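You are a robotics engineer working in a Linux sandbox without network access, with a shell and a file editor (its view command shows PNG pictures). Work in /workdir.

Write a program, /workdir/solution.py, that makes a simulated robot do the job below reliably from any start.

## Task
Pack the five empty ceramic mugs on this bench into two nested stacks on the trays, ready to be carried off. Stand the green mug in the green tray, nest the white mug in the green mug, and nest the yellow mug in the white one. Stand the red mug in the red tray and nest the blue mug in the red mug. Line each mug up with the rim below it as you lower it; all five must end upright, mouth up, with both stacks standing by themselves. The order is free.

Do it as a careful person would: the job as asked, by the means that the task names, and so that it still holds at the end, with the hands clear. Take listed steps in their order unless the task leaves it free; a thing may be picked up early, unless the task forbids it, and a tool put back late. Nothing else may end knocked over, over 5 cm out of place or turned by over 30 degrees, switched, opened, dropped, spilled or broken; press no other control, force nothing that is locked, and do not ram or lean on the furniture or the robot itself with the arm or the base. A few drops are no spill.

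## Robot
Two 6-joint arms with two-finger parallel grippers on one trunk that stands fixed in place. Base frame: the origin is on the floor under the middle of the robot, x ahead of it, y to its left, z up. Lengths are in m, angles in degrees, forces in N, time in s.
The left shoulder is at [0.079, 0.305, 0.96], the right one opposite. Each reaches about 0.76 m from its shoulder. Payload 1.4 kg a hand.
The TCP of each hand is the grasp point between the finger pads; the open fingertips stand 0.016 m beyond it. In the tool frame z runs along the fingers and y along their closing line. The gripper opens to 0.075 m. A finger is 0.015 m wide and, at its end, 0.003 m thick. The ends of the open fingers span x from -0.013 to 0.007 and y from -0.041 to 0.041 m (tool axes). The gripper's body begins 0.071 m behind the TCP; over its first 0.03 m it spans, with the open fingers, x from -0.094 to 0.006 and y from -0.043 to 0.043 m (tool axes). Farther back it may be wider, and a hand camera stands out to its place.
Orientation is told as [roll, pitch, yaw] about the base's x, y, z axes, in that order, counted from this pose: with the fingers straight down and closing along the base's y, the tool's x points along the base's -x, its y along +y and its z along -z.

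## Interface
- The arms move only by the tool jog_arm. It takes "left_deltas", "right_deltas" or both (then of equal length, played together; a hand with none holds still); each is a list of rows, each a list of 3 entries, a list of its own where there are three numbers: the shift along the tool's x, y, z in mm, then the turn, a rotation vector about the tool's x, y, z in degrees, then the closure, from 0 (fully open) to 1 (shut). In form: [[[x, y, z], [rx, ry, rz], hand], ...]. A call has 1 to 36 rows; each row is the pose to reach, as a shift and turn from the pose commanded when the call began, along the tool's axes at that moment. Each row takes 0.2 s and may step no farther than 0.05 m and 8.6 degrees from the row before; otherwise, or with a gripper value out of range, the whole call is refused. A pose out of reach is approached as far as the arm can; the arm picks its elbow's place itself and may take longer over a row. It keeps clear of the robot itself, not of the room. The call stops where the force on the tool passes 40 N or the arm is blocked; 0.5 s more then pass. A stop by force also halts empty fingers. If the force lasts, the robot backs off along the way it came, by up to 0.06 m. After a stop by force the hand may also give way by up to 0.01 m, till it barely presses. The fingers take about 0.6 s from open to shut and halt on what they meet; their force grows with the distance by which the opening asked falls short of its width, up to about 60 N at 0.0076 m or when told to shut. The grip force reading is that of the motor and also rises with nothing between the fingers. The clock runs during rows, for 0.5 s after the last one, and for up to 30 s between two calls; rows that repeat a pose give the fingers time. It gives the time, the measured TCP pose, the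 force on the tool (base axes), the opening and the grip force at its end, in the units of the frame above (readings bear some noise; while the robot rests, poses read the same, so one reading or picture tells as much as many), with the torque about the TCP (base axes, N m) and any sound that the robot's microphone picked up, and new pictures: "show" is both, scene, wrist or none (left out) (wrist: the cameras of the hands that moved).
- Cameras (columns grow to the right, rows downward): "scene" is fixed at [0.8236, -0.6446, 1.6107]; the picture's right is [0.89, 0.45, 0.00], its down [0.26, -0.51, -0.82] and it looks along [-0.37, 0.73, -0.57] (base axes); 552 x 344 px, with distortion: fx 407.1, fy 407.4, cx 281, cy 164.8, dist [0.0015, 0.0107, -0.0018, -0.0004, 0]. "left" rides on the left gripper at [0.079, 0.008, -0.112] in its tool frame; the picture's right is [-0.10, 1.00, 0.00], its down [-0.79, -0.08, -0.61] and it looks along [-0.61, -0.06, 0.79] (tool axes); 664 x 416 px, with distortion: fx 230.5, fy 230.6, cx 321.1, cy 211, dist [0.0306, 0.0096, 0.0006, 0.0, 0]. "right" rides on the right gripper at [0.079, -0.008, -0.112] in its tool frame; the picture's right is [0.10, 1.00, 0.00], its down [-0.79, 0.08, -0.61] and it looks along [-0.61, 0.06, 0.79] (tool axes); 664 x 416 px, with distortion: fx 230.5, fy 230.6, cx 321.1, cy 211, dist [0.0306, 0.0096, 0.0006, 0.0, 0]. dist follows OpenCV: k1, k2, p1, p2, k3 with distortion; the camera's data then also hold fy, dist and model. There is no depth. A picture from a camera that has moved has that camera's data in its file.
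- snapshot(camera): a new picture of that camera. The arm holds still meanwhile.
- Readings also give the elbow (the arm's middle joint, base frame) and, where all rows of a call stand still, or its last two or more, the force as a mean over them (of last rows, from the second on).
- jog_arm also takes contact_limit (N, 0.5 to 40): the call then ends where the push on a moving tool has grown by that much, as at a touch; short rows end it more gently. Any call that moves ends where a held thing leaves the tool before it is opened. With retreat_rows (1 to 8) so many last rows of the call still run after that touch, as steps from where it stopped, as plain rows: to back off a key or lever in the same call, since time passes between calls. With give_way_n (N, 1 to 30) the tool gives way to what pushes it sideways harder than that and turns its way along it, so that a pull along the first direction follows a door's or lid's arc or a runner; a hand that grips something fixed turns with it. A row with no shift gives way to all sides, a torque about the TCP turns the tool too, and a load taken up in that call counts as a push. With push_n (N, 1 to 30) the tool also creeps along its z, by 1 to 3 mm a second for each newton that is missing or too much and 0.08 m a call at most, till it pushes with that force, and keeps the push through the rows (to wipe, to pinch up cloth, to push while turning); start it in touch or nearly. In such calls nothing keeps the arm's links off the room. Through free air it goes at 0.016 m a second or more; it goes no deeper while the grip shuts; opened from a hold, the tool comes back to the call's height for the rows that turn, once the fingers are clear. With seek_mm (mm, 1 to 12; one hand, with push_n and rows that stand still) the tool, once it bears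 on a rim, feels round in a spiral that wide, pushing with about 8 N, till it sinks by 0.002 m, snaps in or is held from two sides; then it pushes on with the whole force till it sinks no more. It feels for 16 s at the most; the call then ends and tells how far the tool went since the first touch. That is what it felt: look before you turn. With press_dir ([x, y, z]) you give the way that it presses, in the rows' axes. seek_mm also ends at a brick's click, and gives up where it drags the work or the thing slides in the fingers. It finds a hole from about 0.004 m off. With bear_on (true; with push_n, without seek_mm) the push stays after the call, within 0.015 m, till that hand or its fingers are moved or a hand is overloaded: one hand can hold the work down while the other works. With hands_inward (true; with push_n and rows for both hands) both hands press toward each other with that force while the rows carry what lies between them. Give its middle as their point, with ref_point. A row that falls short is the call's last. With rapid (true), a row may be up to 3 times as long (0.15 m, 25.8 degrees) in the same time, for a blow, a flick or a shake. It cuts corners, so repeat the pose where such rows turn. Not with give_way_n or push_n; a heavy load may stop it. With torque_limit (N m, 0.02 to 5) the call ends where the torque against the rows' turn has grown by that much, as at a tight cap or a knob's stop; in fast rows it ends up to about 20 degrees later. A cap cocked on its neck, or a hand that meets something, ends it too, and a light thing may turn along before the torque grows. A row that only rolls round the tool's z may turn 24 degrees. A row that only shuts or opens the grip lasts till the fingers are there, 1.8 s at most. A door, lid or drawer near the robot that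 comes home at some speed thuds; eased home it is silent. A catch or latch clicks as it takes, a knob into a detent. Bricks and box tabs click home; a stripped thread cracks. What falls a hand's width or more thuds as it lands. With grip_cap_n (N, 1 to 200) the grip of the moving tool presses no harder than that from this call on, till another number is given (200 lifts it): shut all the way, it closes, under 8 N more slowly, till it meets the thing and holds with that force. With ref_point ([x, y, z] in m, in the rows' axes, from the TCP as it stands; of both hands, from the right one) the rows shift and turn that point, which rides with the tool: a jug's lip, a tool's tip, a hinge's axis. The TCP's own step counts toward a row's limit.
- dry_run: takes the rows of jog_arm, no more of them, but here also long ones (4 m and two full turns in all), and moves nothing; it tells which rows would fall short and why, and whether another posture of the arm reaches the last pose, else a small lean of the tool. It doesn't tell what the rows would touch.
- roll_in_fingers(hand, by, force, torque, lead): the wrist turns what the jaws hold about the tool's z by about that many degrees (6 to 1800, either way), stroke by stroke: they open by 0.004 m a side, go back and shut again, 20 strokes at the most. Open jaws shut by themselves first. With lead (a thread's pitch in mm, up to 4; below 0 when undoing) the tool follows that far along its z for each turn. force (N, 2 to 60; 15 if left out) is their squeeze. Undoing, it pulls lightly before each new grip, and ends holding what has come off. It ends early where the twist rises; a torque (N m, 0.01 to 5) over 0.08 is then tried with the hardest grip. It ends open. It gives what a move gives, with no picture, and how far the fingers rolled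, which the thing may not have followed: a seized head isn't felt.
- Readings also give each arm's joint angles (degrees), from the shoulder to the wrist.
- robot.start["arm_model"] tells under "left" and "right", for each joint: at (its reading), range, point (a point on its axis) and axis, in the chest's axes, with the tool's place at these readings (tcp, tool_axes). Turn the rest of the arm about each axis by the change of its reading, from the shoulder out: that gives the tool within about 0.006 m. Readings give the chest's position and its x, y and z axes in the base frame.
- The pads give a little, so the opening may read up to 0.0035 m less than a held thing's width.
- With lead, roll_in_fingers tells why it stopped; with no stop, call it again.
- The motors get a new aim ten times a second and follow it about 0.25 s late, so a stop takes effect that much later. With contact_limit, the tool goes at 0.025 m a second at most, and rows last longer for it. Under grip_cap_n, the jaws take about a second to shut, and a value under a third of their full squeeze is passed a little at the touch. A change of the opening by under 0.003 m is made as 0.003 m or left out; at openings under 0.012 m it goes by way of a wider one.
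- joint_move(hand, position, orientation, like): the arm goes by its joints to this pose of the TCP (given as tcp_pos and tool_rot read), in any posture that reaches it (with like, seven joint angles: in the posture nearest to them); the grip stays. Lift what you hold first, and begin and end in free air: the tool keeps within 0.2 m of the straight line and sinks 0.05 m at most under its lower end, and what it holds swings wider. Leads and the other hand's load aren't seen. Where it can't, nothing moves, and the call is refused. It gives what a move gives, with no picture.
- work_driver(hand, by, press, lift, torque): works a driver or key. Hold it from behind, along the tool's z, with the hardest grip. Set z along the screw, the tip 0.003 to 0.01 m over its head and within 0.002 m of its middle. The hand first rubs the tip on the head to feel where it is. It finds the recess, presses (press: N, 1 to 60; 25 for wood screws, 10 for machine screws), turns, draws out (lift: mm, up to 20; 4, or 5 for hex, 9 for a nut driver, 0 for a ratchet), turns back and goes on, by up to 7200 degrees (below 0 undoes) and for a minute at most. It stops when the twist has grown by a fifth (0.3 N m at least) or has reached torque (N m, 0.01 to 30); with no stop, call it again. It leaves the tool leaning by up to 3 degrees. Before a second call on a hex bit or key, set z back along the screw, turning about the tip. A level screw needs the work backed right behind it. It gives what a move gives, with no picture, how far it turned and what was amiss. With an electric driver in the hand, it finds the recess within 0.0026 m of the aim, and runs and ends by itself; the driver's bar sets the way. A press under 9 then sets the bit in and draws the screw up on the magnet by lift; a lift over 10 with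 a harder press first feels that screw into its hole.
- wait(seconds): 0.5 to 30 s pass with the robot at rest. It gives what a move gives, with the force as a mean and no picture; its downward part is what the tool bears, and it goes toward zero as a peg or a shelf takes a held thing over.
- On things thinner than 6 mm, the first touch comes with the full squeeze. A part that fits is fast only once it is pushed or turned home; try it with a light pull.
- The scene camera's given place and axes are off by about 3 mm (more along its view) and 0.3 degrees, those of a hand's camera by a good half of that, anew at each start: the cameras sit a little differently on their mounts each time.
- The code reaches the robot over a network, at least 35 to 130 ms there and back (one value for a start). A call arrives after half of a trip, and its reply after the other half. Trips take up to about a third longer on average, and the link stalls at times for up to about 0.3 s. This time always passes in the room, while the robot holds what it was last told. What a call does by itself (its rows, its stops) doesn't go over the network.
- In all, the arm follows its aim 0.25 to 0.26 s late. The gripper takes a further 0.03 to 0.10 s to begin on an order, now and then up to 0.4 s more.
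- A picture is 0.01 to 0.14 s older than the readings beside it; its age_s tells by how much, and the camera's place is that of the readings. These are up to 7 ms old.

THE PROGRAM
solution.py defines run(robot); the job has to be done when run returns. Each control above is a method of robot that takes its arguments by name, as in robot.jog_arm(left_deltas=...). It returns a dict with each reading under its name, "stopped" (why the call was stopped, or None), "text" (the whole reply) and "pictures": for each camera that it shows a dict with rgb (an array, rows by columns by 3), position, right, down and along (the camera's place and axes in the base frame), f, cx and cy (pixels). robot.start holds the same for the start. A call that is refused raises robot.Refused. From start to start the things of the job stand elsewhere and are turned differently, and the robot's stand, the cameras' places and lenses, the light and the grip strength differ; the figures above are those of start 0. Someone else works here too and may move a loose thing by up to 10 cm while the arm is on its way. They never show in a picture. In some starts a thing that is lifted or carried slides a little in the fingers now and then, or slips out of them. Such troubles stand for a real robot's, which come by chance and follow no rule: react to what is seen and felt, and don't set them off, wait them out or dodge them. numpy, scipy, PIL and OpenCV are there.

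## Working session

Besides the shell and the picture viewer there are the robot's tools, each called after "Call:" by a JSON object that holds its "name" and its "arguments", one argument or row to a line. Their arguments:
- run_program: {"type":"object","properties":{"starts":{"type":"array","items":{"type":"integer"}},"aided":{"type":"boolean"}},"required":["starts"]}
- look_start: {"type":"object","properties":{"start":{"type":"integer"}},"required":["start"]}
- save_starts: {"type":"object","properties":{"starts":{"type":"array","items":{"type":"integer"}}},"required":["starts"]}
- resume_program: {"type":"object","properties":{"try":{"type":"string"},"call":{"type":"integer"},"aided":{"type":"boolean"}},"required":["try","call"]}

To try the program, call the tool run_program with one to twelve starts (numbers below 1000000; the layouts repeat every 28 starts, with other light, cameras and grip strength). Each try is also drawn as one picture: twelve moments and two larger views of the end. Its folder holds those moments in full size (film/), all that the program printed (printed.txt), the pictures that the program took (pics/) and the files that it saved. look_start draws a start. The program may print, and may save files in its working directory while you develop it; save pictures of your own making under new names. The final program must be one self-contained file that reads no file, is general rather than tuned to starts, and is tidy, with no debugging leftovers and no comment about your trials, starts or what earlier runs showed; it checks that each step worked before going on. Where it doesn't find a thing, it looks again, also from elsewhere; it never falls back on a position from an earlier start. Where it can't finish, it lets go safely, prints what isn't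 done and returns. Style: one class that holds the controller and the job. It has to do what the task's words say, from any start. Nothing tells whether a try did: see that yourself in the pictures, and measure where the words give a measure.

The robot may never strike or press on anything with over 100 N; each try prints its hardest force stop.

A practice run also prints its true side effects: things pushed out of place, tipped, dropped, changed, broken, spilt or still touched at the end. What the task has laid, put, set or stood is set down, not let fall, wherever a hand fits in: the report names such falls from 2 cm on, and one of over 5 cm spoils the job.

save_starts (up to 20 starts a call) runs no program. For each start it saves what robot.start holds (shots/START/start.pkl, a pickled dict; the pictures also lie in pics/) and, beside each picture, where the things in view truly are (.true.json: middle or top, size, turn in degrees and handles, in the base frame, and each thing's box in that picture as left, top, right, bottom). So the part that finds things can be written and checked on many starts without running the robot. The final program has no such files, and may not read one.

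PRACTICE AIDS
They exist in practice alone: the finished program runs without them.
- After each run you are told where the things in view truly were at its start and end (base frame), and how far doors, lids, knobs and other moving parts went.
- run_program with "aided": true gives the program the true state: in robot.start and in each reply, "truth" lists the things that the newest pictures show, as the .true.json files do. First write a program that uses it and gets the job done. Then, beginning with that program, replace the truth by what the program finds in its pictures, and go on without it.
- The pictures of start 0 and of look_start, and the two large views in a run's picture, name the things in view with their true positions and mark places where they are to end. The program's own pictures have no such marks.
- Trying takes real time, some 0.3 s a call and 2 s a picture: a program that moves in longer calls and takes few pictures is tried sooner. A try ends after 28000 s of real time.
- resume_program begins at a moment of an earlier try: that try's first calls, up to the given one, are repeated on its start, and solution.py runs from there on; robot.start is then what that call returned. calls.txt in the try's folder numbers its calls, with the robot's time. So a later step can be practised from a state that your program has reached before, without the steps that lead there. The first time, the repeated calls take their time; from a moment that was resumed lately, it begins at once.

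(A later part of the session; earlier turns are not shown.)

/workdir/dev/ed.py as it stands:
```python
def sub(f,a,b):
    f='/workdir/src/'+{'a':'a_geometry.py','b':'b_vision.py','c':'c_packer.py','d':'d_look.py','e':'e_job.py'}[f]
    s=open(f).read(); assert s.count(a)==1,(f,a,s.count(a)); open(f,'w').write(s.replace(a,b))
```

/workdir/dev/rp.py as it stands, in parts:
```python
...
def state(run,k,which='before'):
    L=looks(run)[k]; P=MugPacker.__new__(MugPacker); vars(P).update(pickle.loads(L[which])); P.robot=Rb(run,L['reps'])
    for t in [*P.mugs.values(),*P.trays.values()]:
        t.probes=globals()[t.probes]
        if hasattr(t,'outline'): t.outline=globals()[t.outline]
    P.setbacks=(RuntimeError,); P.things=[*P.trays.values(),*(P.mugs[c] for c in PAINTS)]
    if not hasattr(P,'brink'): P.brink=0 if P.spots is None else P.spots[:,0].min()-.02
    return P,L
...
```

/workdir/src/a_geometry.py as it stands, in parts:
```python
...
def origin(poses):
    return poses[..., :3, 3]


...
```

View /workdir/runs/045_start162/film.png

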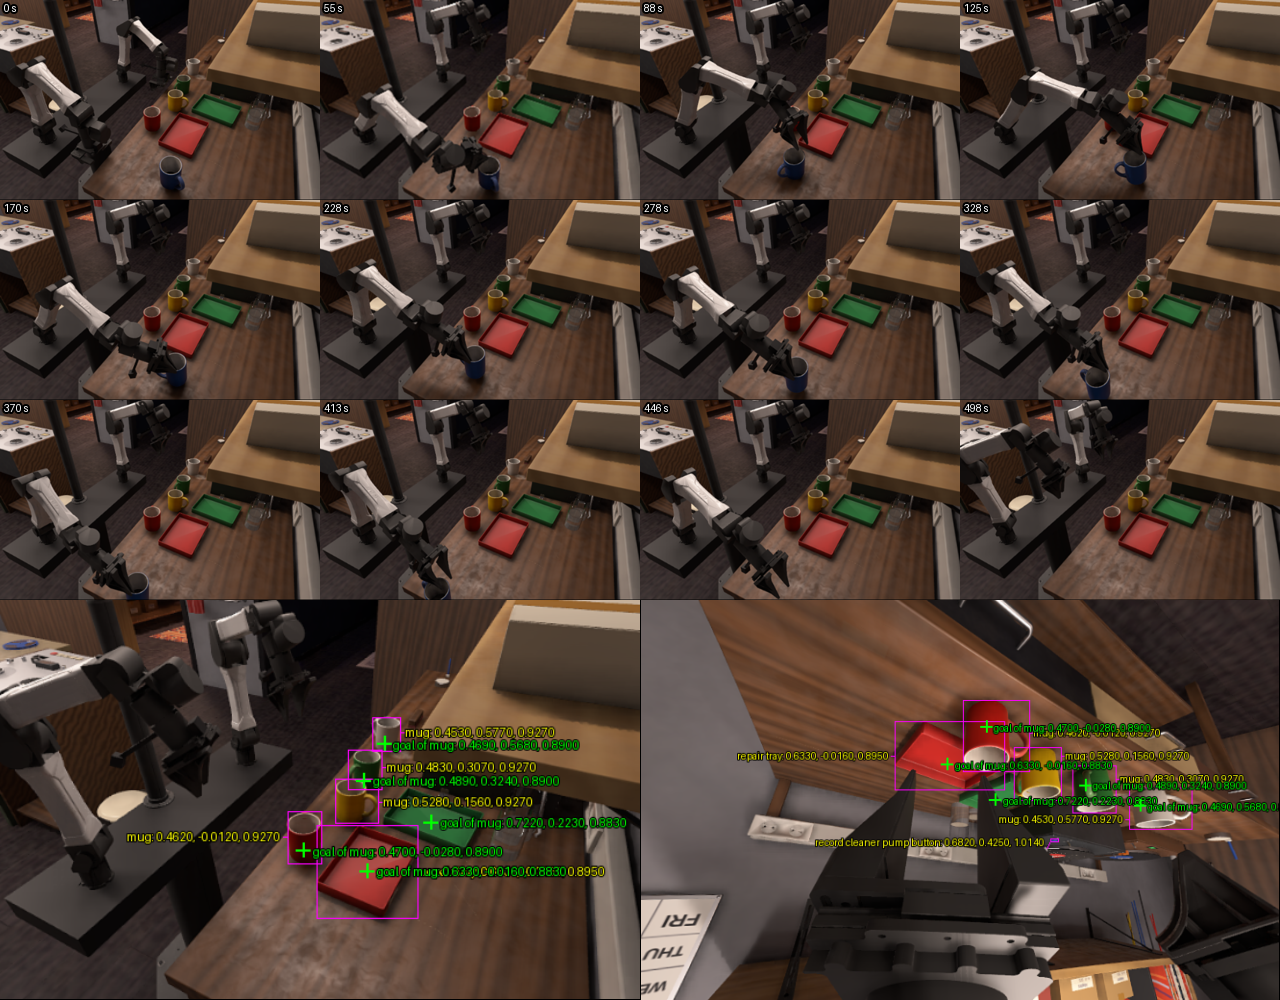

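```bash
cd /workdir; cat dev/rp.py; ls runs/045_start162/pics | tail -30; sed -n 183,202p runs/045_start162/calls.txt; cat src/d_look.py
```

```text
"""replay of logged looks"""
import sys,time,pickle,glob
from PIL import Image
exec(''.join(open('/workdir/src/'+f).read()+'\n' for f in('a_geometry.py','b_vision.py','c_packer.py','d_look.py','e_job.py')))
np.set_printoptions(precision=1,suppress=True,linewidth=200)
_L={}
def looks(run):
    if run not in _L: _L[run]=pickle.load(open(f'/workdir/runs/{run}/looks.pkl','rb'))
    return _L[run]
class Rb:
    def __init__(s,run,reps): s.run=run; s.reps=list(reps)
    def snapshot(s,camera):
        k=[i for i,r in enumerate(s.reps) if r[1]==camera][0]; n,c,r=s.reps[k]
        if sum(r[1]==camera for r in s.reps)>1: s.reps.pop(k)
        order=[q[0] for L in looks(s.run) for q in L['reps']]
        f=[x for x in sorted(glob.glob(f'/workdir/runs/{s.run}/pics/*.png'),key=lambda x:int(x.split('/')[-1].split('_')[0])) if '/000_' not in x][order.index(n):]
        assert c in f[0].split('/')[-1]
        return {**r,'pictures':{c:{**r['pictures'][c],'rgb':np.array(Image.open(f[0]).convert('RGB'))}}}
def state(run,k,which='before'):
    L=looks(run)[k]; P=MugPacker.__new__(MugPacker); vars(P).update(pickle.loads(L[which])); P.robot=Rb(run,L['reps'])
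    for t in [*P.mugs.values(),*P.trays.values()]:
        t.probes=globals()[t.probes]
        if hasattr(t,'outline'): t.outline=globals()[t.outline]
    P.setbacks=(RuntimeError,); P.things=[*P.trays.values(),*(P.mugs[c] for c in PAINTS)]
    if not hasattr(P,'brink'): P.brink=0 if P.spots is None else P.spots[:,0].min()-.02
    return P,L
def replay(run,k,P=None):
    Q,L=state(run,k); P=P or Q; keep=[]; V=P.view
    def view(*a,**kw):
        P.readings.update([r for r in P.robot.reps if r[1]==a[0]][0][2].get('_readings',{})); v=V(*a,**kw); keep.append(v); return v
    P.view=view; P.slide=P.travel=lambda *a,**k:None
    try: getattr(P,L['name'])(*[P.arms.get(a) or P.mugs.get(a) or a if isinstance(a,str) else a for a in L['args']])
    except RuntimeError as e: print(k,'raised',e)
    return P,keep,L
def truth(L):
    out=[]
    for n,c,r in L['reps']:
        for t in r.get('truth',[]):
            if t['name']=='mug' and t not in out: out.append(t)
    return out
def true_of(L,m):
    mid=to_world(m.pose,np.array([[0,0,.0475]]))[0]; T=truth(L)
    if not T: return None,None
    M=[np.array(t['centre'])-.0188*toward(t['yaw']) for t in T]; i=np.argmin([length(x-mid) for x in M]); return M[i],T[i]
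def tile(P,v,centre=None,half=.13,size=400,edges=()):
    if centre is None: s=1; M=np.array([[1.,0,0],[0,1,0]]); wh=v.rgb.shape[1::-1]
    else:
        p=project(v,centre); s=size/2/(v.focal[0]*half/max(to_local(v.pose,centre)[2],.1)); up=unit(project(v,centre+.01*UP)-p)
        R=np.array([[-up[1],up[0]],[-up[0],-up[1]]])*s; M=np.c_[R,size/2-R@p]; wh=(size,size)
    im=cv2.warpAffine((v.rgb**.75*255).astype(np.uint8),M,wh,flags=cv2.INTER_CUBIC)
    m=cv2.warpAffine((v.free_depth<9).astype(np.uint8),M,wh); cv2.drawContours(im,cv2.findContours(m,cv2.RETR_LIST,cv2.CHAIN_APPROX_SIMPLE)[0],-1,(0,255,255),1)
    def dots(px,c,r=1):
        for q in px: cv2.circle(im,tuple(np.clip(M@[*q,1],-9e3,9e3).round().astype(int).tolist()),r if centre is not None else 0,c,-1)
    for g in P.mugs.values():
        if g.pose is None: continue
        dots(project(v,to_world(g.pose,HANDLE)),(255,128,0))
        pts,rates,off,cl=find_edges(v,g,.001,P.hidden); px=project(v,pts) if len(pts) else np.zeros((0,2)); good=(cl>.5)&(abs(off)<.5)
        dots(px[good],(0,255,0) if g.colour!='green' else (255,255,0)); dots(px[~good],(255,0,255))
    for t in P.trays.values():
        if t.pose is not None: dots(project(v,to_world(t.pose,WALL_POINTS)+TRAY_HEIGHT*UP),(255,255,255))
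    return im
def sheet(tiles,cols,name='dev/s.png'):
    H=max(t.shape[0] for t in tiles); W=max(t.shape[1] for t in tiles); tiles=[np.pad(t,((0,H-t.shape[0]),(0,W-t.shape[1]),(0,0))) for t in tiles]; tiles+=[tiles[0]*0]*(-len(tiles)%cols)
    Image.fromarray(np.vstack([np.hstack(tiles[j:j+cols]) for j in range(0,len(tiles),cols)])).save('/workdir/'+name)
if __name__=='__main__':
    # run colour half k k k
    run,col,half=sys.argv[1:4]; tiles=[]
    for k in map(int,sys.argv[4:]):
        P,V,L=replay(run,k)
        for v in V: tiles.append(tile(P,v,None if col=='-' else origin(P.mugs[col].pose)+(.01 if origin(P.mugs[col].pose)[2]>.95 else .05)*UP,float(half))); cv2.putText(tiles[-1],str(k),(4,18),0,.6,(255,255,255),2)
    sheet(tiles,4 if col!='-' else 2)
206_scene.json
206_scene.png
207_right.json
207_right.png
209_scene.json
209_scene.png
210_right.json
210_right.png
219_scene.json
219_scene.png
220_right.json
220_right.png
223_scene.json
223_scene.png
224_left.json
224_left.png
225_right.json
225_right.png
228_scene.json
228_scene.png
229_left.json
229_left.png
230_right.json
230_right.png
233_scene.json
233_scene.png
234_left.json
234_left.png
235_right.json
235_right.png
183 412.7 s snapshot
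184 417.6 s jog_arm
185 419.6 s jog_arm
186 419.6 s snapshot
187 419.8 s snapshot
188 429.3 s jog_arm
189 429.3 s snapshot
190 429.5 s snapshot
191 435.0 s jog_arm
192 436.4 s jog_arm
193 437.6 s jog_arm
194 438.8 s jog_arm
195 440.4 s jog_arm
196 442.6 s jog_arm
197 444.2 s jog_arm
198 446.2 s jog_arm
199 446.2 s snapshot
200 446.4 s snapshot
201 451.7 s jog_arm
202 455.6 s jog_arm
    # ------------------------------------------------------------ looking

    def view(self, camera):
        """A new picture, with the camera where it is believed to be and the robot masked out."""
        view = make_view(self.robot.snapshot(camera=camera)['pictures'][camera])
        view.arm = self.arms.get(camera)
        if view.arm:
            view.mount = np.linalg.inv(self.reading(view.arm)) @ view.pose
            view.pose = self.hand(view.arm) @ view.mount
            change = ramp(abs(self.joints(view.arm) - view.arm.seen_at).max(), -15, 50)
            view.leeway = np.hypot(view.arm.doubt, change * leeway(0.005, 0.005, 1.2, 1.2))
        elif self.scene_pose is None:
            view.leeway = leeway(0.003, 0.003, 0.3, 0.3)
        else:
            view.pose, view.leeway = self.scene_pose, leeway(1e-5)
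        ball = unit(np.array([way for way in product((-1, 0, 1), repeat=3) if any(way)], float))
        for arm in self.arms.values():
            hand = self.hand(arm)
            for finger in finger_corners(self.width(arm), FINGER):
                cover(view, to_world(hand, finger[:2].reshape(-1, 3)))
                cover(view, to_world(hand, finger[1:].reshape(-1, 3)))
            cover(view, to_world(hand, PALM))
            for start, end, radius in rods(arm, self.joints(arm)) if arm is not view.arm else ():
                cover(view, np.vstack([start + radius * ball, end + radius * ball]))
        return view

    def hidden(self, view, points, thing):
        """Which of a thing's points the other things hide from a camera."""
        sight = (origin(view.pose) - points)[..., None, :]
        ways = np.minimum(np.geomspace(0.001, 0.5, 28), length(sight))[..., None]
        return self.gaps(points[..., None, :] + ways * unit(sight), [thing.name]).min(-1) < -0.001

    def known(self):
        return [thing for thing in self.things if thing.pose is not None]

    def holder(self, thing):
        return next((arm for arm in self.arms.values() if arm.held is thing), None)

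    def stands(self, mug):
        """Whether a mug stands level on the bench or in a tray."""
        return (not self.holder(mug) and tilt_of(mug.pose) < 0.1
                and origin(mug.pose)[2] < BENCH + 0.01)

    def freedom(self, thing, way):
        """The leeway of a thing that may have moved by about that far."""
        if not thing.is_mug:
            return leeway(way / 2, spin=300 * way)
        if self.stands(thing):
            return leeway(way)
        return leeway(way, way / (8 if thing.placed else 1), 800 * way, 800 * way)

    def suggest(self, views, thing, families, count=3):
        """The poses at which the colours speak for a thing more than where it is thought to be."""
        others = [other for other in self.known() if other is not thing]
        for view in views:
            discount(view, others)
        for poses in families:
            scores = match(views, thing, poses) - (0.15 if thing.is_mug else 0.4)
            for other in others:
                if thing.is_mug and other.is_mug:
                    scores[length(middle_of(poses) - middle_of(other.pose)) < 0.06] = 0
            for pose in likeliest(poses, scores, count):
                if thing.pose is not None and surprise(thing, pose) < 0.2:
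                    break
                yield pose
                if lies(pose):
                    yield end_for_end(pose)  # a mug's foot is as pale as its inside

    def anywhere(self, thing):
        """Sets of poses at which to seek a thing; a fallen mug may lie, or lean in another."""
        if not thing.is_mug:
            return [scatter(frame([0.65, 0, BENCH]), (0.2, 0.45), 0.012, np.arange(-90, 90, 10))]
        families = [scatter(frame([0.55, 0, BENCH]), (0.23, 0.7), 0.008)]
        if thing.fallen:
            lying = frame([0.6, 0, BENCH + FOOT_RADIUS], turn(Y, 89))
            families.append(scatter(lying, (0.3, 0.7), 0.012, np.arange(0, 360, 20)))
            seats = [seat_in(mug.pose) for mug in self.known() if mug.is_mug and mug is not thing]
            if seats:
                families.append(np.concatenate([leanings(frame(seat), 0.005) for seat in seats]))
        return families

    def mishaps(self, thing):
        """Sets of poses that a thing may have got into: by a slide in the fingers, by being moved,
        or by tipping."""
        arm = self.holder(thing)
        if thing.pose is None:
            return self.anywhere(thing)
        if arm:
            hand, (ahead, down) = self.hand(arm), grid(*[np.arange(-0.024, 0.025, 0.006)] * 2)
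            return [tipped(thing.pose, origin(hand), np.arange(-80, 81, 4)[:, None] * hand[:3, 1],
                           ahead[:, None] * hand[:3, 2] + down[:, None] * hand[:3, 0])]
        if not thing.is_mug:
            return [scatter(thing.pose, (0.121, 0.121), 0.012, np.arange(-30, 31, 10))]
        moves = scatter(thing.pose, (0.121, 0.121), 0.008)
        if thing.fallen:
            return [moves, leanings(thing.pose, 0.01), *self.anywhere(thing)]
        return [moves if self.stands(thing) else leanings(thing.pose, 0.005)]

    def realign(self, view):
        """Turns a hand's camera, and the mug in that hand, to where the colours speak for it."""
        held = view.arm.held
        pose = register(view, [thing for thing in self.known() if thing is not held], 4)
        if held:
            held.pose = pose @ np.linalg.inv(view.pose) @ held.pose
        view.pose, view.leeway = pose, 2 * view.leeway

    def weigh(self, views, alternatives, trust):
        """Fits all that is known to the pictures. For a hand's camera or a thing that fits badly it
        tries other poses, and takes one if the gain outweighs the trust in what was expected."""
        parts = views + self.things

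        def state():
            return [dict(vars(part)) for part in parts]

        def restore(saved):
            for part, values in zip(parts, saved):
                vars(part).update(values)

        def attempt():
            nonlocal best, start, outcome
            trial = state()
            rating = fit_edges(views, self.known(), self.hidden) - trust * sum(
                surprise(thing, pose) * (1 if thing.is_mug else 0.25) for thing, pose in expected)
            if rating > best + 4:
                best, start, outcome = rating, trial, state()
            restore(outcome)

        start = state()
        best, outcome = fit_edges(views, self.known(), self.hidden), state()
        expected = [(thing, thing.pose) for thing in self.known()]
        for view in views[1:]:
            if not shows(view, 0.4):
                restore(start)
                self.realign(view)
                attempt()
        for thing in self.things:
            if not trust or not shows(thing, 0.64):
                restore(start)
                for pose in list(self.suggest(views, thing, alternatives(thing))):
                    restore(start)
                    thing.pose = pose
                    thing.leeway = self.freedom(thing, 0.008)
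                    attempt()
                restore(outcome)

    def observe(self, views):
        """Brings all that is known up to date: the things, the arms' postures and the grips."""
        before = {}
        for thing in self.known():
            arm = self.holder(thing)
            if arm:
                thing.pose = self.hand(arm) @ arm.grip
            way = min(length(origin(self.hand(arm)) - pivot(thing)) for arm in self.arms.values())
            drift = self.freedom(thing, 0.002 if way < 0.17 else 0.0004)
            thing.leeway = np.minimum(np.hypot(thing.leeway, drift), self.freedom(thing, 0.008))
            before[thing.name] = pivot(thing)
        self.weigh(views, self.mishaps, 35)
        for view in views[1:]:
            self.calibrate(view)
        for mug in [thing for thing in self.known() if thing.is_mug]:
            arm = self.holder(mug)
            if arm:
                arm.grip = np.linalg.inv(self.hand(arm)) @ mug.pose
            elif length(pivot(mug) - before.get(mug.name, 0)) > 0.015:
                mug.votes = 0.0
                self.find_handle(views, mug)

    def find_handle(self, views, mug):
        """Spins a mug about its own axis to where this and earlier pictures show its handle.
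        The handle's shape also tells which end of a lying mug is the mouth."""
        def count(pose):
            return sum(handle_votes(view, mug, pose, self.hidden) for view in views)

        votes = 0.75 * mug.votes + count(mug.pose)
        reverse = end_for_end(mug.pose)
        if lies(mug.pose) and count(reverse).max() > votes.max() + 0.15:
            mug.pose, votes = reverse, count(reverse)
        best = sum(np.roll(votes, k) * (4 - abs(k)) for k in range(-3, 4)).argmax()
        mug.pose, mug.votes = mug.pose @ upright(np.zeros(3), SPINS[best]), np.roll(votes, -best)

    def calibrate(self, view):
        """Works out an arm's true posture from where its camera's picture shows it to be."""
        arm, seen = view.arm, view.pose @ np.linalg.inv(view.mount)
        for _ in range(2):
            poses = tool_pose(arm, self.joints(arm) + 0.01 * np.eye(7, 6))
            turns = turn_vector(seen[:3, :3] @ np.swapaxes(poses[:, :3, :3], 1, 2))
            misses = np.hstack([1000 * (origin(seen) - origin(poses)), 4 * turns])
            slopes = (misses[6] - misses[:6]).T / 0.01
            arm.bias = arm.bias + np.linalg.solve(slopes.T @ slopes + 0.5 * np.eye(6),
                                                  slopes.T @ misses[6] - 0.1 * arm.bias)
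        arm.doubt, arm.seen_at = view.leeway, self.joints(arm)

    def look(self, mug, *arms):
        """Looks with the scene camera and these hands, above all at this mug."""
        views = [self.view(camera) for camera in ('scene', *(arm.name for arm in arms))]
        self.observe(views)
        if not self.holder(mug):
            if not shows(mug, 0.15):
                raise RuntimeError('it is not where it was')
            self.find_handle(views, mug)

    def watch(self, arm, mug):
        """Brings an idle hand to where its camera sees a mug and its seat from the side."""
        azimuth, way, height = grid(np.arange(-120, 121, 10), (0.29, 0.35, 0.42, 0.5),
                                    (0.06, 0.1, 0.14))
        seat = seat_in(mug.below.pose)
        target = seat - 0.06 * toward(azimuth)
        eyes = seat - way[:, None] * toward(azimuth) + height[:, None] * UP
        poses = pitched(eyes, azimuth, 72 - np.degrees(height / way)) @ frame(-CAMERA)
        sights = eyes + np.linspace(0, 1, 12)[:, None, None] * (target - eyes)
        sideways = np.maximum(abs(np.sin(np.radians(azimuth - yaw_of(mug.pose)))), 0.1)
        costs = (40 * way / sideways + 20 * height + self.effort(arm, poses)
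                 + 400 * np.maximum(0.02 - self.gaps(sights).min(0), 0))
        costs[self.room(arm, poses) < 0.025] = np.inf
        if np.isfinite(costs).any():
            self.travel(arm, poses[costs.argmin()])

    def map_bench(self, views):
        """Finds the bench's front edge and the corner of the machine at its back left."""
        xs, ys = np.arange(0.25, 0.9, 0.01), np.arange(-0.5, 0.8, 0.01)
        x, y = grid(xs, ys)
        cells = np.stack([x, y, np.full_like(x, BENCH + 0.002)], 1).reshape(len(xs), len(ys), 3)
        taken = np.zeros(cells.shape[:2], bool)
        for tray in self.trays.values():
            taken |= in_tray(tray.pose, cells)
        feet = np.array([origin(mug.pose) for mug in self.mugs.values()])
        between = (ys > feet[:, 1].min()) & (ys < feet[:, 1].max())
        rows, free = 0.1, 2.0 * taken - 0.3
        for view in views:
            pixels, seen = probe(view, cells)
            seen &= ~taken & ~self.hidden(view, cells, Record(name='bench'))
            wood, light = sample(view.maps['wood'], pixels), sample(view.rgb, pixels)[..., 0]
            rows = rows + ((wood - 0.75) * seen)[:, between].sum(1)
            if view.arm and (seen * wood > 0.5).any():
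                # The machine's glossy face mirrors the wood, but darkly.
                usual = np.median(light[seen * wood > 0.5])
                free += seen * (2 * wood * ramp(light / usual, 0.5, 0.7) - 1)
        self.front = min(xs[np.cumsum(rows).argmin()], feet[:, 0].min() - 0.06)
        free[xs < self.front + 0.05] = 1
        corners = free[::-1, ::-1].cumsum(0).cumsum(1)[::-1, ::-1]
        corners[:, ys < origin(self.trays['green'].pose)[1]] = np.inf
        row, column = np.unravel_index(corners.argmin(), corners.shape)
        self.machine = np.array([xs[row], ys[column]])
        self.brink = feet[:, 0].min() - 0.01  # no mug is put nearer to the edge than this
        x, y = grid(self.brink + np.array([0.02, 0.055, 0.09, 0.13, 0.17]),
                    np.arange(feet[:, 1].min(), feet[:, 1].max() + 0.01, 0.04))
        self.spots = np.stack([x, y, np.full_like(x, BENCH)], 1)

    def outlook(self, arm, azimuth=0):
        """A pose above the bench's front from which the hand's camera overlooks it."""
        position = arm.base * [1, 1, 0] + 0.29 * toward(azimuth) + (BENCH + 0.25) * UP
        return pitched(position, azimuth, 32)

    def overlook(self, swerve):
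        """Pictures from all three cameras, with both hands raised and turned out by that much."""
        for arm in self.arms.values():
            goal = self.outlook(arm, swerve * np.sign(arm.base[1]))
            if self.spots is None:
                rise = max(0, BENCH + 0.11 - origin(self.aim(arm))[2])
                self.slide(arm, shifted(self.aim(arm), rise * UP), 0.03)
                self.slide(arm, goal, 0.026)
            else:
                self.travel(arm, goal)
        return [self.view(camera) for camera in ('scene', *self.arms)]

    def survey(self):
        """Finds all things and measures how the cameras truly stand."""
        doubtful = self.things
        for swerve in SWERVES:
            scene, *wrists = views = self.overlook(swerve)
            for thing in doubtful:
                thing.pose = None
            for thing in doubtful:
                for thing.pose in self.suggest([scene], thing, self.anywhere(thing), 1):
                    thing.leeway = self.freedom(thing, 0.02)
            for view in wrists:
                view.pose = register(view, self.known(), 7)
            self.weigh(views, self.anywhere, 0)
            doubtful = [thing for thing in self.things
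                        if not shows(thing, 0.5 if thing.colour == 'white' else 0.35)]
            if not doubtful:
                break
        if not all(shows(thing, 0.15) for thing in self.things):
            raise RuntimeError('not all mugs and trays are to be seen')
        for view in wrists:
            self.calibrate(view)
        self.scene_pose = scene.pose
        self.map_bench(views)
        for mug in self.mugs.values():
            self.find_handle(views, mug)

    def review(self):
        """Checks with both hands clear where the mugs are, and seeks any that has gone."""
        mugs = self.mugs.values()
        for swerve in SWERVES:
            views = self.overlook(swerve)
            self.observe(views)
            bearing = [mug.below.name for mug in mugs if mug.placed and shows(mug, 0.25)]
            for mug in mugs:
                if mug.name not in bearing and not shows(mug, 0.15 if mug.placed else 0.25):
                    mug.pose, mug.fallen = None, True
            fallen = [mug for mug in mugs if mug.fallen]
            if fallen:
                self.observe(views)
            if all(shows(mug, 0.55) for mug in fallen):
                break
        for mug in mugs:
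            if mug.fallen and not shows(mug, 0.35):
                mug.pose = None
            mug.placed = mug.placed and self.in_place(mug)
```

```bash
cd /workdir; python3 dev/rp.py 045_start162 - .11 37 39 40; python3 - <<'E'
import sys; sys.path.insert(0,'dev')
from rp import *
P,L=state('045_start162',39); print(P.spots[:,1].min(),P.spots[:,1].max(),P.brink,P.front)
E
```

```text
40 raised it is not where it was
-0.25110215865589947 0.5488978413441007 0.46051292190422755 0.41051292190422756
```

View /workdir/dev/s.png

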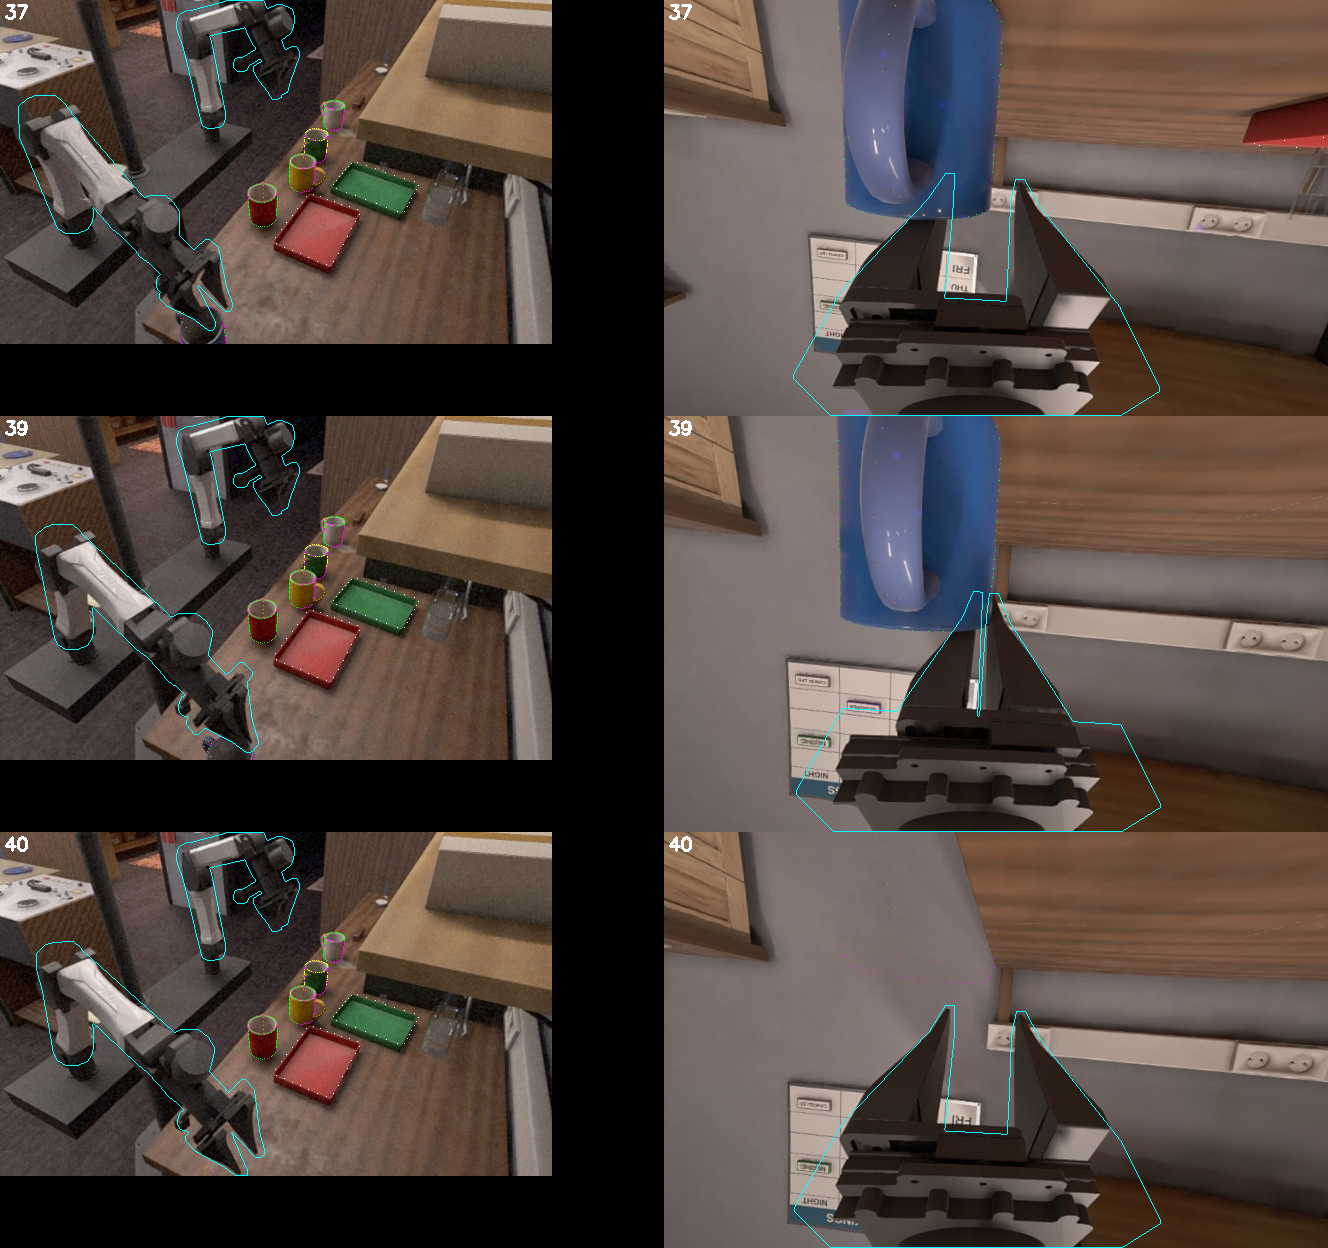

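```bash
cd /workdir; python3 - <<'E'
import sys; sys.path.insert(0,'dev')
from ed import sub
sub('c',"""        self.front, self.brink, self.machine, self.spots = 1.0, 0.0, np.ones(2), None
""","""        self.front, self.machine = 1.0, np.ones(2)
        self.brink, self.verge, self.spots = 0.0, -1.0, None
""")
sub('c',"""        return np.where(spots[:, 0] > self.brink, costs, np.inf)
""","""        return np.where((spots[:, :2] > [self.brink, self.verge]).all(1), costs, np.inf)
""")
sub('c',"""        costs[origin(goals)[:, 0] < min(self.brink + 0.03, origin(middle)[0])] = np.inf
""","""        limits = np.minimum([self.brink + 0.03, self.verge], origin(middle)[:2])
        costs[(origin(goals)[:, :2] < limits).any(1)] = np.inf
""")
sub('d',"""        self.brink = feet[:, 0].min() - 0.01  # no mug is put nearer to the edge than this
""","""        # No mug is put nearer to the bench's front edge and to its right end than this.
        self.brink, self.verge = feet[:, :2].min(0) - [0.01, 0.08]
""")
E
sed -i 's/^    if not hasattr(P,.brink.): \(.*\)$/&\n    if not hasattr(P,"verge"): P.verge=-1 if P.spots is None else P.spots[:,1].min()-.08/' dev/rp.py
cat dev/tcover.py; cat dev/build.sh; sed -n 158,200p src/c_packer.py
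```

```text
"""planner coverage for displaced mugs: state just before each mug's first approach"""
import sys; sys.path.insert(0,'/workdir/dev')
from rp import *
rng=np.random.default_rng(1)
for run in sys.argv[1:]:
    Ls=looks(run); done=set(); out=[]
    for k,L in enumerate(Ls):
        if L['name']!='look' or L['args'][0] in done: continue
        c=L['args'][0]; done.add(c); P,_=state(run,k,'before'); m=P.mugs[c]; home=m.pose; bad=[]; n=0; steep=0
        for arm in P.arms.values(): arm.bias=arm.bias*0
        out_dir=heading(origin(home)-m.arm.base)
        for a in range(0,360,45):
            m.pose=shifted(home,.095*toward(out_dir+a))
            if P.mug_room(m,m.pose[None])[0]<.008 or any(in_tray(t.pose,origin(m.pose)) for t in P.trays.values()) or origin(m.pose)[0]<P.front+.05: continue
            o=P.other(m.arm); P.readings.update({}) 
            n+=1
            try: plan=P.plan(m)
            except RuntimeError: plan=None
            if not plan: bad.append(f'{a}:({origin(m.pose)[0]:.2f},{origin(m.pose)[1]:.2f}) r{length((origin(m.pose)-m.arm.base)[:2]):.2f} y{yaw_of(m.pose):.0f} room{1000*P.mug_room(m,m.pose[None])[0]:.0f}')
            elif not plan.by_handle and 180-tilt_of(plan.grasp)>56: steep+=1
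        out.append(f'{c[0]}{n}'+f's{steep}'*bool(steep)+(str(bad) if bad else ''))
    print(run[-3:],*out,flush=True)
cd /workdir; cat src/a_geometry.py <(printf '\n\n') src/b_vision.py <(printf '\n\n') src/c_packer.py src/d_look.py src/e_job.py $1 > solution.py; python3 -c "import ast;ast.parse(open('solution.py').read())"
        deltas = [[(1000 * origin(step)).tolist(), turn_vector(step[:3, :3]).tolist(),
                   1 - arm.opening / FULL_OPENING] for step in steps]
        reply = self.robot.jog_arm(**{arm.name + '_deltas': deltas})
        self.readings.update(reply)
        arm.command = commands[-1]
        slipped = arm.held and not self.grips(arm)
        if slipped:
            arm.load = 0.0
        if slipped or reply['stopped']:
            self.regain(arm)
            raise RuntimeError('it has slipped out of the fingers' if slipped else reply['stopped'])

    def play(self, arm, joints, load=None):
        """Runs through true joint angles, making up for the sag as the load goes to a new value.

        An arm that ends a call far from its command counts as blocked. So the last row of each
        call eases the joints that have been lifting, by less than their friction holds.
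        """
        loads = np.linspace(arm.load, arm.load if load is None else load, len(joints) + 1)[1:, None]
        wanted = joints - arm.bias
        trims = arm.trim * (loads / arm.load if arm.load else np.ones_like(loads))
        commands = list(wanted - loads * self.droop(arm, wanted) - trims)
        arm.wanted, arm.load, arm.trim = wanted[-1], loads[-1, 0], trims[-1]
        while commands:
            rows, last = [arm.command], arm.command
            while commands and len(rows) < 32:
                command = commands.pop(0)
                way, angle = distance(tool_pose(arm, rows[-1]), tool_pose(arm, command))
                count = 1 + int(max(way / 0.045, angle / 7.8))
                rows += list(np.linspace(rows[-1], command, count + 1)[1:])
                last = np.clip(last, command, command + arm.load * FRICTION)
            self.jog(arm, rows[1:] + [last])

    def slide(self, arm, goal, step=0.015):
        self.play(arm, solve(arm, line(self.aim(arm), goal, step)))

    def learn(self, arm, miss):
        """Notes that the joints rest by so much off the wanted angles, to make up for it later."""
        arm.trim, arm.wanted = arm.trim + miss, arm.wanted + miss

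    def reach(self, arm, goal):
        """Goes straight to a pose, then makes up what the joints' friction has kept from it."""
        self.slide(arm, goal, 0.012)
```

```bash
cd /workdir; cat src/b_vision.py
```

```text
# ---------------------------------------------------------------- pictures

def colour_maps(rgb):
    """For each colour, how much every pixel looks like it (0 to 1)."""
    smooth = cv2.cvtColor(cv2.GaussianBlur(rgb, (0, 0), 0.7), cv2.COLOR_RGB2HSV)
    hue, saturation, value = np.moveaxis(smooth, -1, 0)
    aside = saturation * np.sin(np.radians(hue - WOOD_HUE))

    def shade(middle, near, far):
        return ramp(abs(wrap(hue - middle)), far, near) * ramp(value, 0.04, 0.09)

    return {'red': shade(0, 18, 26) * ramp(aside, -0.09, -0.16) * ramp(saturation, 0.35, 0.5),
            'yellow': shade(46, 14, 22) * ramp(aside, 0.11, 0.18) * ramp(saturation, 0.35, 0.5),
            'green': shade(120, 42, 54) * ramp(saturation, 0.16, 0.3),
            'blue': shade(235, 35, 60) * ramp(saturation, 0.14, 0.3),
            'white': ramp(saturation, 0.48, 0.24) * ramp(value, 0.16, 0.3),
            'wood': shade(WOOD_HUE, 10, 16) * ramp(saturation, 0.2, 0.3) * ramp(value, 0.1, 0.16)}


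def make_view(picture):
    axes = np.array([picture['right'], picture['down'], picture['along']]).T
    rgb = picture['rgb'].astype(np.float32) / 255
    return Record(pose=frame(picture['position'], Rotation.from_matrix(axes).as_matrix()),
                  focal=np.array([picture['f'], picture.get('fy', picture['f'])]),
                  centre=np.array([picture['cx'], picture['cy']]),
                  distortion=picture.get('dist', np.zeros(5)), rgb=rgb, maps=colour_maps(rgb),
                  hub=np.zeros(3), strays={}, free_depth=np.full(rgb.shape[:2], 9, np.float32))


def to_pixels(view, local):
    """Where points that are given in the camera's axes appear in its picture."""
    x, y = np.moveaxis(np.clip(local[..., :2] / np.maximum(local[..., 2:], 1e-4), -3, 3), -1, 0)
    k1, k2, p1, p2, k3 = view.distortion
    r = x * x + y * y
    gain = 1 + r * (k1 + r * (k2 + r * k3))
    bent = [x * gain + 2 * p1 * x * y + p2 * (r + 2 * x * x),
            y * gain + 2 * p2 * x * y + p1 * (r + 2 * y * y)]
    return view.centre + view.focal * np.stack(bent, -1)


def project(view, points):
    return to_pixels(view, to_local(view.pose, points))


def sample(image, pixels):
    table = pixels.reshape(len(pixels), -1, 2).astype(np.float32)
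    values = cv2.remap(image, table, None, cv2.INTER_LINEAR)
    return values.reshape(pixels.shape[:-1] + image.shape[2:])


def probe(view, points):
    """The points' pixels, and whether each is in the picture and not behind the robot."""
    local = to_local(view.pose, points)
    pixels = to_pixels(view, local)
    return pixels, (local[..., 2] > 0.02) & (sample(view.free_depth, pixels) > local[..., 2])


def silhouette(view, corners, margin):
    """Ones where a convex solid appears in the picture, and so many pixels around it."""
    patch = np.zeros_like(view.free_depth)
    cv2.fillConvexPoly(patch, cv2.convexHull(project(view, corners).round().astype(np.int32)), 1)
    return cv2.dilate(patch, np.ones((2 * margin + 1, 2 * margin + 1)))


def cover(view, corners):
    """Marks what a convex part of the robot hides in the picture."""
    depth = np.float32(to_local(view.pose, corners)[:, 2].min())
    if depth > 0.015:
        view.free_depth[(silhouette(view, corners, 2) > 0) & (view.free_depth > depth)] = depth


# ---------------------------------------------------------------- finding things by their colours

# Probes of a mug that is seen from +x: on its body, all round it, and in its mouth.
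ON_BODY = np.vstack([ring(0.037, z, (-55, -25, 25, 55)) for z in (0.012, 0.035, 0.06, 0.083)])
OFF_BODY = np.vstack([ring(0.047, z, (-90, 90)) for z in (0.009, 0.035, 0.06, 0.086)]
                     + [ring(0.047, -0.007, (-30, 0, 30)), ring(0.047, 0.103, (150, 180, 210))])
IN_MOUTH = ring(0.024, MUG_HEIGHT, np.arange(0, 360, 60))

# Probes of a tray: along each wall, and the way in which that wall faces.
WALL_NORMALS = np.repeat(toward(np.arange(0, 360, 90)), 7, 0)
WALL_POINTS = (WALL_NORMALS + np.tile(np.linspace(-0.85, 0.85, 7), 4)[:, None]
               * np.cross(UP, WALL_NORMALS)) * [*TRAY_HALF, 0]


def mug_probes(poses, eye):
    """Points that show a mug's colour, points that do not, and points that show its inside;
    also the sine of the angle from which the eye looks into the mouth."""
    sight = ((eye - origin(poses))[:, None] @ poses[:, :3, :3])[:, 0] - MUG_HEIGHT * UP
    facing = poses @ upright(np.zeros(3), heading(sight))
    around = OFF_BODY * np.ones((len(poses), 1, 1))
    around[sight[:, 2] < -MUG_HEIGHT / 2, :, 0] *= -1
    return [to_world(facing, points) for points in (ON_BODY, around, IN_MOUTH)], unit(sight)[:, 2]


def tray_probes(poses, eye):
    """Points just inside and just outside a tray's outline."""
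    walls = to_world(poses, WALL_POINTS)
    normals = WALL_NORMALS @ np.swapaxes(poses[:, :3, :3], 1, 2)
    far = (((eye - walls) * normals).sum(-1) < 0)[..., None]
    edge, outward = walls + far * TRAY_HEIGHT * UP, 0.009 * (normals + np.where(far, UP, -UP))
    return [edge - outward, edge + outward], None


def likeness(view, thing, groups, steepness):
    """How well the picture shows a thing at its probes: 1 at best, 0 where it is not in view."""
    def mean(image, group):
        pixels, seen = probe(view, groups[group])
        return (sample(image, pixels) * seen).mean(1), seen.mean(1)

    own = view.maps[thing.colour]
    on, seen = mean(own, 0)
    if not thing.is_mug:
        return on - 0.3 * (seen - on) - 1.2 * mean(own, 1)[0]
    stray = view.strays.get(thing.colour, own)
    apart = mean(stray, 0)[0]
    body = apart - 1.2 * mean(stray, 1)[0] - 0.3 * ramp(abs(steepness), 0.97, 0.85) * (seen - on)
    if thing.colour == 'white':
        # Its outside may mirror the wood, but its inside is always pale.
        pale, seen = mean(own, 2)
        mouth, weight = mean(stray, 2)[0] - (seen - pale), 0.6 * ramp(steepness, 0.15, 0.6)
        return (1 - weight) * body + weight * (mouth - mean(stray, 1)[0])
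    # Against a tray of its own colour, a mug shows mainly by its white inside.
    pale, seen = mean(view.maps['white'] - own, 2)
    return body + 0.6 * ramp(steepness, 0.15, 0.35) * np.minimum(pale - 0.4 * seen, on - apart)


def discount(view, things):
    """Notes how much of each colour shows apart from the trays and the other mugs' insides."""
    view.strays = dict(view.maps)
    for thing in things:
        colour, corners = ('white', MUG_SKIN[:36]) if thing.is_mug else (thing.colour, TRAY_CORNERS)
        corners = to_world(thing.pose, corners)
        if thing.colour != 'white' and to_local(view.pose, corners)[:, 2].min() > 0.015:
            view.strays[colour] = view.strays[colour] * (1 - 0.85 * silhouette(view, corners, 2))


def match(views, thing, poses):
    return np.concatenate([
        sum(likeness(view, thing, *thing.probes(batch, origin(view.pose))) for view in views)
        for batch in np.array_split(poses, 1 + len(poses) // 4000)])


def likeliest(poses, scores, count):
    """Up to so many of the poses that score above zero, the best first and unlike each other."""
    picks = []
    while len(picks) < count and scores.max() > 0:
        picks.append(poses[scores.argmax()])
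        way, angle = distance(picks[-1], poses)
        scores = np.where((way < 0.03) & (angle < 25), 0, scores)
    return picks


def scatter(pose, spans, step, yaws=(0,)):
    """A pose, shifted over a level grid and turned about the vertical."""
    x, y, yaw = grid(*(step * np.arange(-(span // step), span // step + 1) for span in spans), yaws)
    return upright(origin(pose) + np.stack([x, y, 0 * x], 1), yaw) @ frame(-origin(pose)) @ pose


def tipped(pose, pivot, turns, shifts):
    """A pose, turned about a point by each of the rotation vectors and moved by each shift."""
    changes = frame(pivot + shifts[:, None], turn(turns)).reshape(-1, 4, 4)
    return changes @ frame(-pivot) @ pose


def leanings(pose, step):
    """A mug's pose, tipped every way by up to 60 degrees and shifted every way by a step."""
    x, y = grid(*[np.arange(-60, 61, 6)] * 2)
    turns = np.stack([x, y, 0 * x], 1)[np.hypot(x, y) < 61]
    return pose @ tipped(np.eye(4), MUG_HUB, turns, np.stack(grid(*[(-step, 0, step)] * 3), 1))


def register(view, things, span):
    """A camera's pose, turned by up to so many degrees till it sees the things in place."""
    pose = view.pose
    for steps in (np.linspace(-span, span, 13), np.linspace(-span, span, 7) / 6):
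        turns = turn(np.stack(grid(steps, steps, steps[::3] / 2), 1))
        back = view.pose @ np.linalg.inv(pose @ frame(axes=turns))
        scores = -0.02 * length(turn_vector(turns)) / span
        for thing in things:
            groups, steepness = thing.probes(thing.pose[None], origin(view.pose))
            groups = [to_world(back, group[0]) for group in groups]
            scores += likeness(view, thing, groups, steepness)
        pose = pose @ frame(axes=turns[scores.argmax()])
    return pose


def handle_votes(view, mug, pose, hidden):
    """For each way the handle might point, how much of it shows there: a band of the mug's colour
    that stands out from what lies at both of its sides. The far scene camera counts less."""
    poses = pose @ upright(np.zeros(3), SPINS)
    points = to_world(poses, HANDLE)
    sight = unit(origin(view.pose) - points)
    across = unit(np.cross(np.gradient(points, axis=1), sight))
    half = np.hypot(0.0045, 0.006 * (across * poses[:, None, :3, 1]).sum(-1))
    pixels, seen = probe(view, points)
    edge = project(view, points + half[..., None] * across) - pixels
    ways = np.linspace(0.005, 0.12, 16)[:, None, None, None]
    seen &= (gap_to_body(pose, points + ways * sight).min(0) > 0) & ~hidden(view, points, mug)
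    tones, paint, band = np.sqrt(view.rgb), unit(np.sqrt(PAINTS[mug.colour])), 0
    for shift in (-1, 0, 1):
        middle = pixels + shift * (0.15 * edge + 0.6 * unit(edge))
        inner, outer = (np.array([sample(tones, middle + side * way) for side in (-1, 1)])
                        for way in (0.7 * edge - unit(edge), 1.2 * edge + 1.7 * unit(edge)))
        tinted = (length(unit(outer) - paint) - length(unit(inner) - paint)).min(0)
        own = np.maximum(sample(view.maps[mug.colour], middle), ramp(tinted, 0.015, 0.07))
        alike = ramp(unit(outer - inner).prod(0).sum(-1), 0, 0.6)
        band = np.maximum(band, own * alike * ramp(length(outer - inner).min(0), 0.025, 0.12))
    before_body = gap_to_body(pose, points - ways * sight).min(0) < 0.003
    return ((band - np.where(before_body, 0.2, 0.3)) * seen).mean(1) * (1 if view.arm else 0.4)


# ---------------------------------------------------------------- measuring things by their edges

# Kinds of edges: between a thing's colour and what lies behind it, round the pale end of a mug
# that faces the eye (its lip or its bare foot), and where the glaze stops short of that end.
PLAIN, PALE, GLAZE = range(3)


def mug_outline(eye):
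    """The edges of a mug for an eye in its axes: points, their outward normals and their kinds."""
    heights = np.linspace(0.008, 0.088, 17)
    radii = np.interp(heights, (0, 0.05), (FOOT_RADIUS, RIM_RADIUS))
    grazing = np.degrees(np.arccos(radii / max(length(eye[:2]), 0.04)))
    edges = [(out * radii[:, None] + heights[:, None] * UP, out, PLAIN)
             for out in (toward(heading(eye) - grazing), toward(heading(eye) + grazing))]
    out = toward(heading(eye) + np.arange(-175, 180, 10))
    for radius, height, fillet in ((FOOT_RADIUS - 0.004, 0.004, 0.004), (0.0325, 0, 0),
                                   (RIM_RADIUS - 0.002, MUG_HEIGHT - 0.002, 0.002),
                                   (0.0385, 0.0938, 0)):
        centres, sign = out * radius + height * UP, np.sign(height - MUG_HEIGHT / 2)
        level, above = ((eye - centres) * out).sum(1), eye[2] - height
        normals = sign * unit(abs(level)[:, None] * UP - (above * np.sign(level))[:, None] * out)
        if fillet:
            kind, visible = PALE if sign * above > fillet else PLAIN, (normals * out).sum(1) > 0
        else:
            kind, visible = GLAZE, (level > 0) & (sign * above > 0.08 * level)
        visible &= abs(normals[:, 2]) > 0.3
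        edges.append(((centres + fillet * normals)[visible], normals[visible], kind))
    points, normals = (np.vstack([edge[i] for edge in edges]) for i in (0, 1))
    return points, normals, np.concatenate([np.full(len(edge[0]), edge[2]) for edge in edges])


def tray_outline(eye):
    """The same for a tray: the top of its far walls and the bottom of its near ones."""
    far = (((eye - WALL_POINTS) * WALL_NORMALS).sum(1) < 0)[:, None]
    points = WALL_POINTS + far * TRAY_HEIGHT * UP
    normals = unit(np.cross(eye - points, np.cross(UP, WALL_NORMALS)))
    normals *= np.sign((normals * WALL_NORMALS).sum(1))[:, None]
    return points, normals, np.full(len(far), PLAIN)


def find_edges(view, thing, reach, hidden):
    """Seeks a thing's edges within about that distance of where they are expected.

    Gives the expected points that are in view, how a shift of each would move it across its edge,
    how far off the edge was found (both in shares of the reach), and how clear it was (0 to 1).
    """
    points, normals, kinds = thing.outline(to_local(thing.pose, origin(view.pose)))
    points, normals = to_world(thing.pose, points), normals @ thing.pose[:3, :3].T
    pixels, seen = probe(view, points)
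    seen[seen] = ~hidden(view, points[seen], thing)
    points, normals, kinds, pixels = points[seen], normals[seen], kinds[seen], pixels[seen]
    if not seen.any():
        return points, points, np.zeros(0), np.zeros(0)
    depth = to_local(view.pose, points)[:, 2:]
    reach = max(2, reach * (150 + view.focal[0] / max(depth.mean(), 0.12)))
    rates = (project(view, points[:, None] + 1e-4 * np.eye(3)) - pixels[:, None]) / 1e-4
    along = unit(np.einsum('ni,nij->nj', np.cross(normals, points - origin(view.pose)), rates))
    across = along[:, ::-1] * [1, -1]
    across *= np.sign(np.einsum('ni,nij,nj->n', normals, rates, across))[:, None]
    steps = np.arange(-round(reach) - 2.5, round(reach) + 2.6, 0.5)
    lines = pixels[:, None] + steps[:, None] * across[:, None]
    rgb = sum(sample(view.rgb, lines + k * along[:, None]) for k in (-1, 0, 1)) / 3
    change = (rgb[:, 2:] - rgb[:, :-2])[:, 4:-4]
    own, pale = (sample(view.maps[colour], lines) for colour in (thing.colour, 'white'))
    free = sample(view.free_depth, lines) > depth
    strength, fitting = length(change), own[:, 1:-9] * (1 - 0.6 * own[:, 9:-1])
    # These edges show by their brightness rather than by the thing's colour.
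    bright = kinds == PALE, (kinds == GLAZE) & (thing.colour == 'white')
    for rows, sign, paleness in zip(bright, (-1, 1), (pale[:, 4:-6], pale[:, 6:-4])):
        strength[rows] = np.maximum(sign * change[rows].sum(2) / 3 ** 0.5, 0)
        fitting[rows] = np.maximum(paleness[rows], 0.5)
    peak = np.zeros(strength.shape, bool)
    peak[:, 1:-1] = (strength[:, 1:-1] >= strength[:, :-2]) & (strength[:, 1:-1] >= strength[:, 2:])
    steps = steps[5:-5]
    score = np.sqrt(strength) * fitting * peak * free[:, 3:-7] * free[:, 7:-3]
    rows = np.arange(len(points))
    best = np.clip((score * np.exp(-0.5 * (steps / reach) ** 2)).argmax(1), 1, len(steps) - 2)
    before, at, after = (strength[rows, best + k] for k in (-1, 0, 1))
    offsets = steps[best] + np.clip((before - after) / np.minimum(before - 2 * at + after, -1e-6),
                                    -1, 1) / 4
    return (points, np.einsum('nj,nij->ni', across, rates) / reach, offsets / reach,
            ramp(score[rows, best], 0.06, 0.25))


def leeway(level, vertical=1e-5, tilt=1e-3, spin=1e-3):
    """How far a fit may shift a camera or a thing, and how far it may turn it."""
    return np.array([level, level, vertical, tilt, tilt, spin])


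def pivot(part):
    return to_world(part.pose, part.hub[None])[0]


def surprise(thing, pose):
    """How unlike a thing's pose another one is, from 0 to 1."""
    way, angle = distance(thing.pose @ frame(thing.hub), pose @ frame(thing.hub))
    return min(way / 0.035 + angle / 60, 1)


def shows(thing, share):
    """Whether the last fit found that share of a thing's edges, as far as they were in view."""
    return thing.pose is not None and thing.found >= share * (thing.in_view - 4)


def fit_edges(views, things, hidden):
    """Shifts and turns cameras and things, each as far as its leeway allows, till the edges agree;
    a held mug also goes along with its hand's camera. Leaves each the leeway that remains, notes
    how many of a thing's edge points are in view and how many were found, and rates the outcome."""
    parts = views + things
    stiffness = np.concatenate([part.leeway for part in parts]) ** -2.0
    moved = np.zeros(stiffness.size)
    carriers = {j: i for (i, view), (j, thing) in product(enumerate(views), enumerate(parts))
                if view.arm and view.arm.held is thing}
    for reach in (0.018, 0.012, 0.007, 0.004, 0.002, 0.001):
        blocks = []
        for part in parts:
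            part.in_view = part.found = 0
        for (j, thing), (i, view) in product(enumerate(things, len(views)), enumerate(views)):
            points, rates, offsets, clarity = find_edges(view, thing, reach, hidden)
            slopes = np.zeros((len(points), len(parts), 6))
            for k, sign in [(j, 1), (i, -1)] + [(carriers.get(j), 1)] * (j in carriers):
                levers = np.radians(points - pivot(parts[k]))
                slopes[:, k] += sign * np.hstack([rates, np.cross(levers, rates)])
            blocks.append((slopes.reshape(-1, moved.size), offsets, clarity))
            for part in (thing,) if carriers.get(j) == i else (thing, view):
                part.in_view += len(points)
                part.found += (clarity * ramp(abs(offsets), 0.7, 0.3)).sum()
        slopes, offsets, clarity = (np.concatenate(column) for column in zip(*blocks))
        step = np.zeros_like(moved)
        for scale in (2, 1, 0.7, 0.5, 0.35, 0.35):
            weights = 4 * clarity / (1 + ((offsets - slopes @ step) / scale) ** 2) ** 2
            spread = np.linalg.inv(slopes.T @ (slopes * weights[:, None]) + np.diag(stiffness))
            step = spread @ (slopes.T @ (weights * offsets) - stiffness * moved)
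        moved += step
        changes = [frame(pivot(part) + change[:3], turn(change[3:])) @ frame(-pivot(part))
                   for part, change in zip(parts, step.reshape(-1, 6))]
        for j, part in enumerate(parts):
            ride = changes[carriers[j]] if j in carriers else np.eye(4)
            part.pose = ride @ changes[j] @ part.pose
    for part, rest in zip(parts, np.sqrt(np.diag(spread)).reshape(-1, 6)):
        part.leeway = rest
    # A mug widens toward its mouth, so one that lies is unlikely to slope down that way.
    return sum(thing.found - 0.25 * thing.in_view - 4 * max(tilt_of(thing.pose) - 91, 0)
               for thing in things) - stiffness @ moved ** 2 / 2
```

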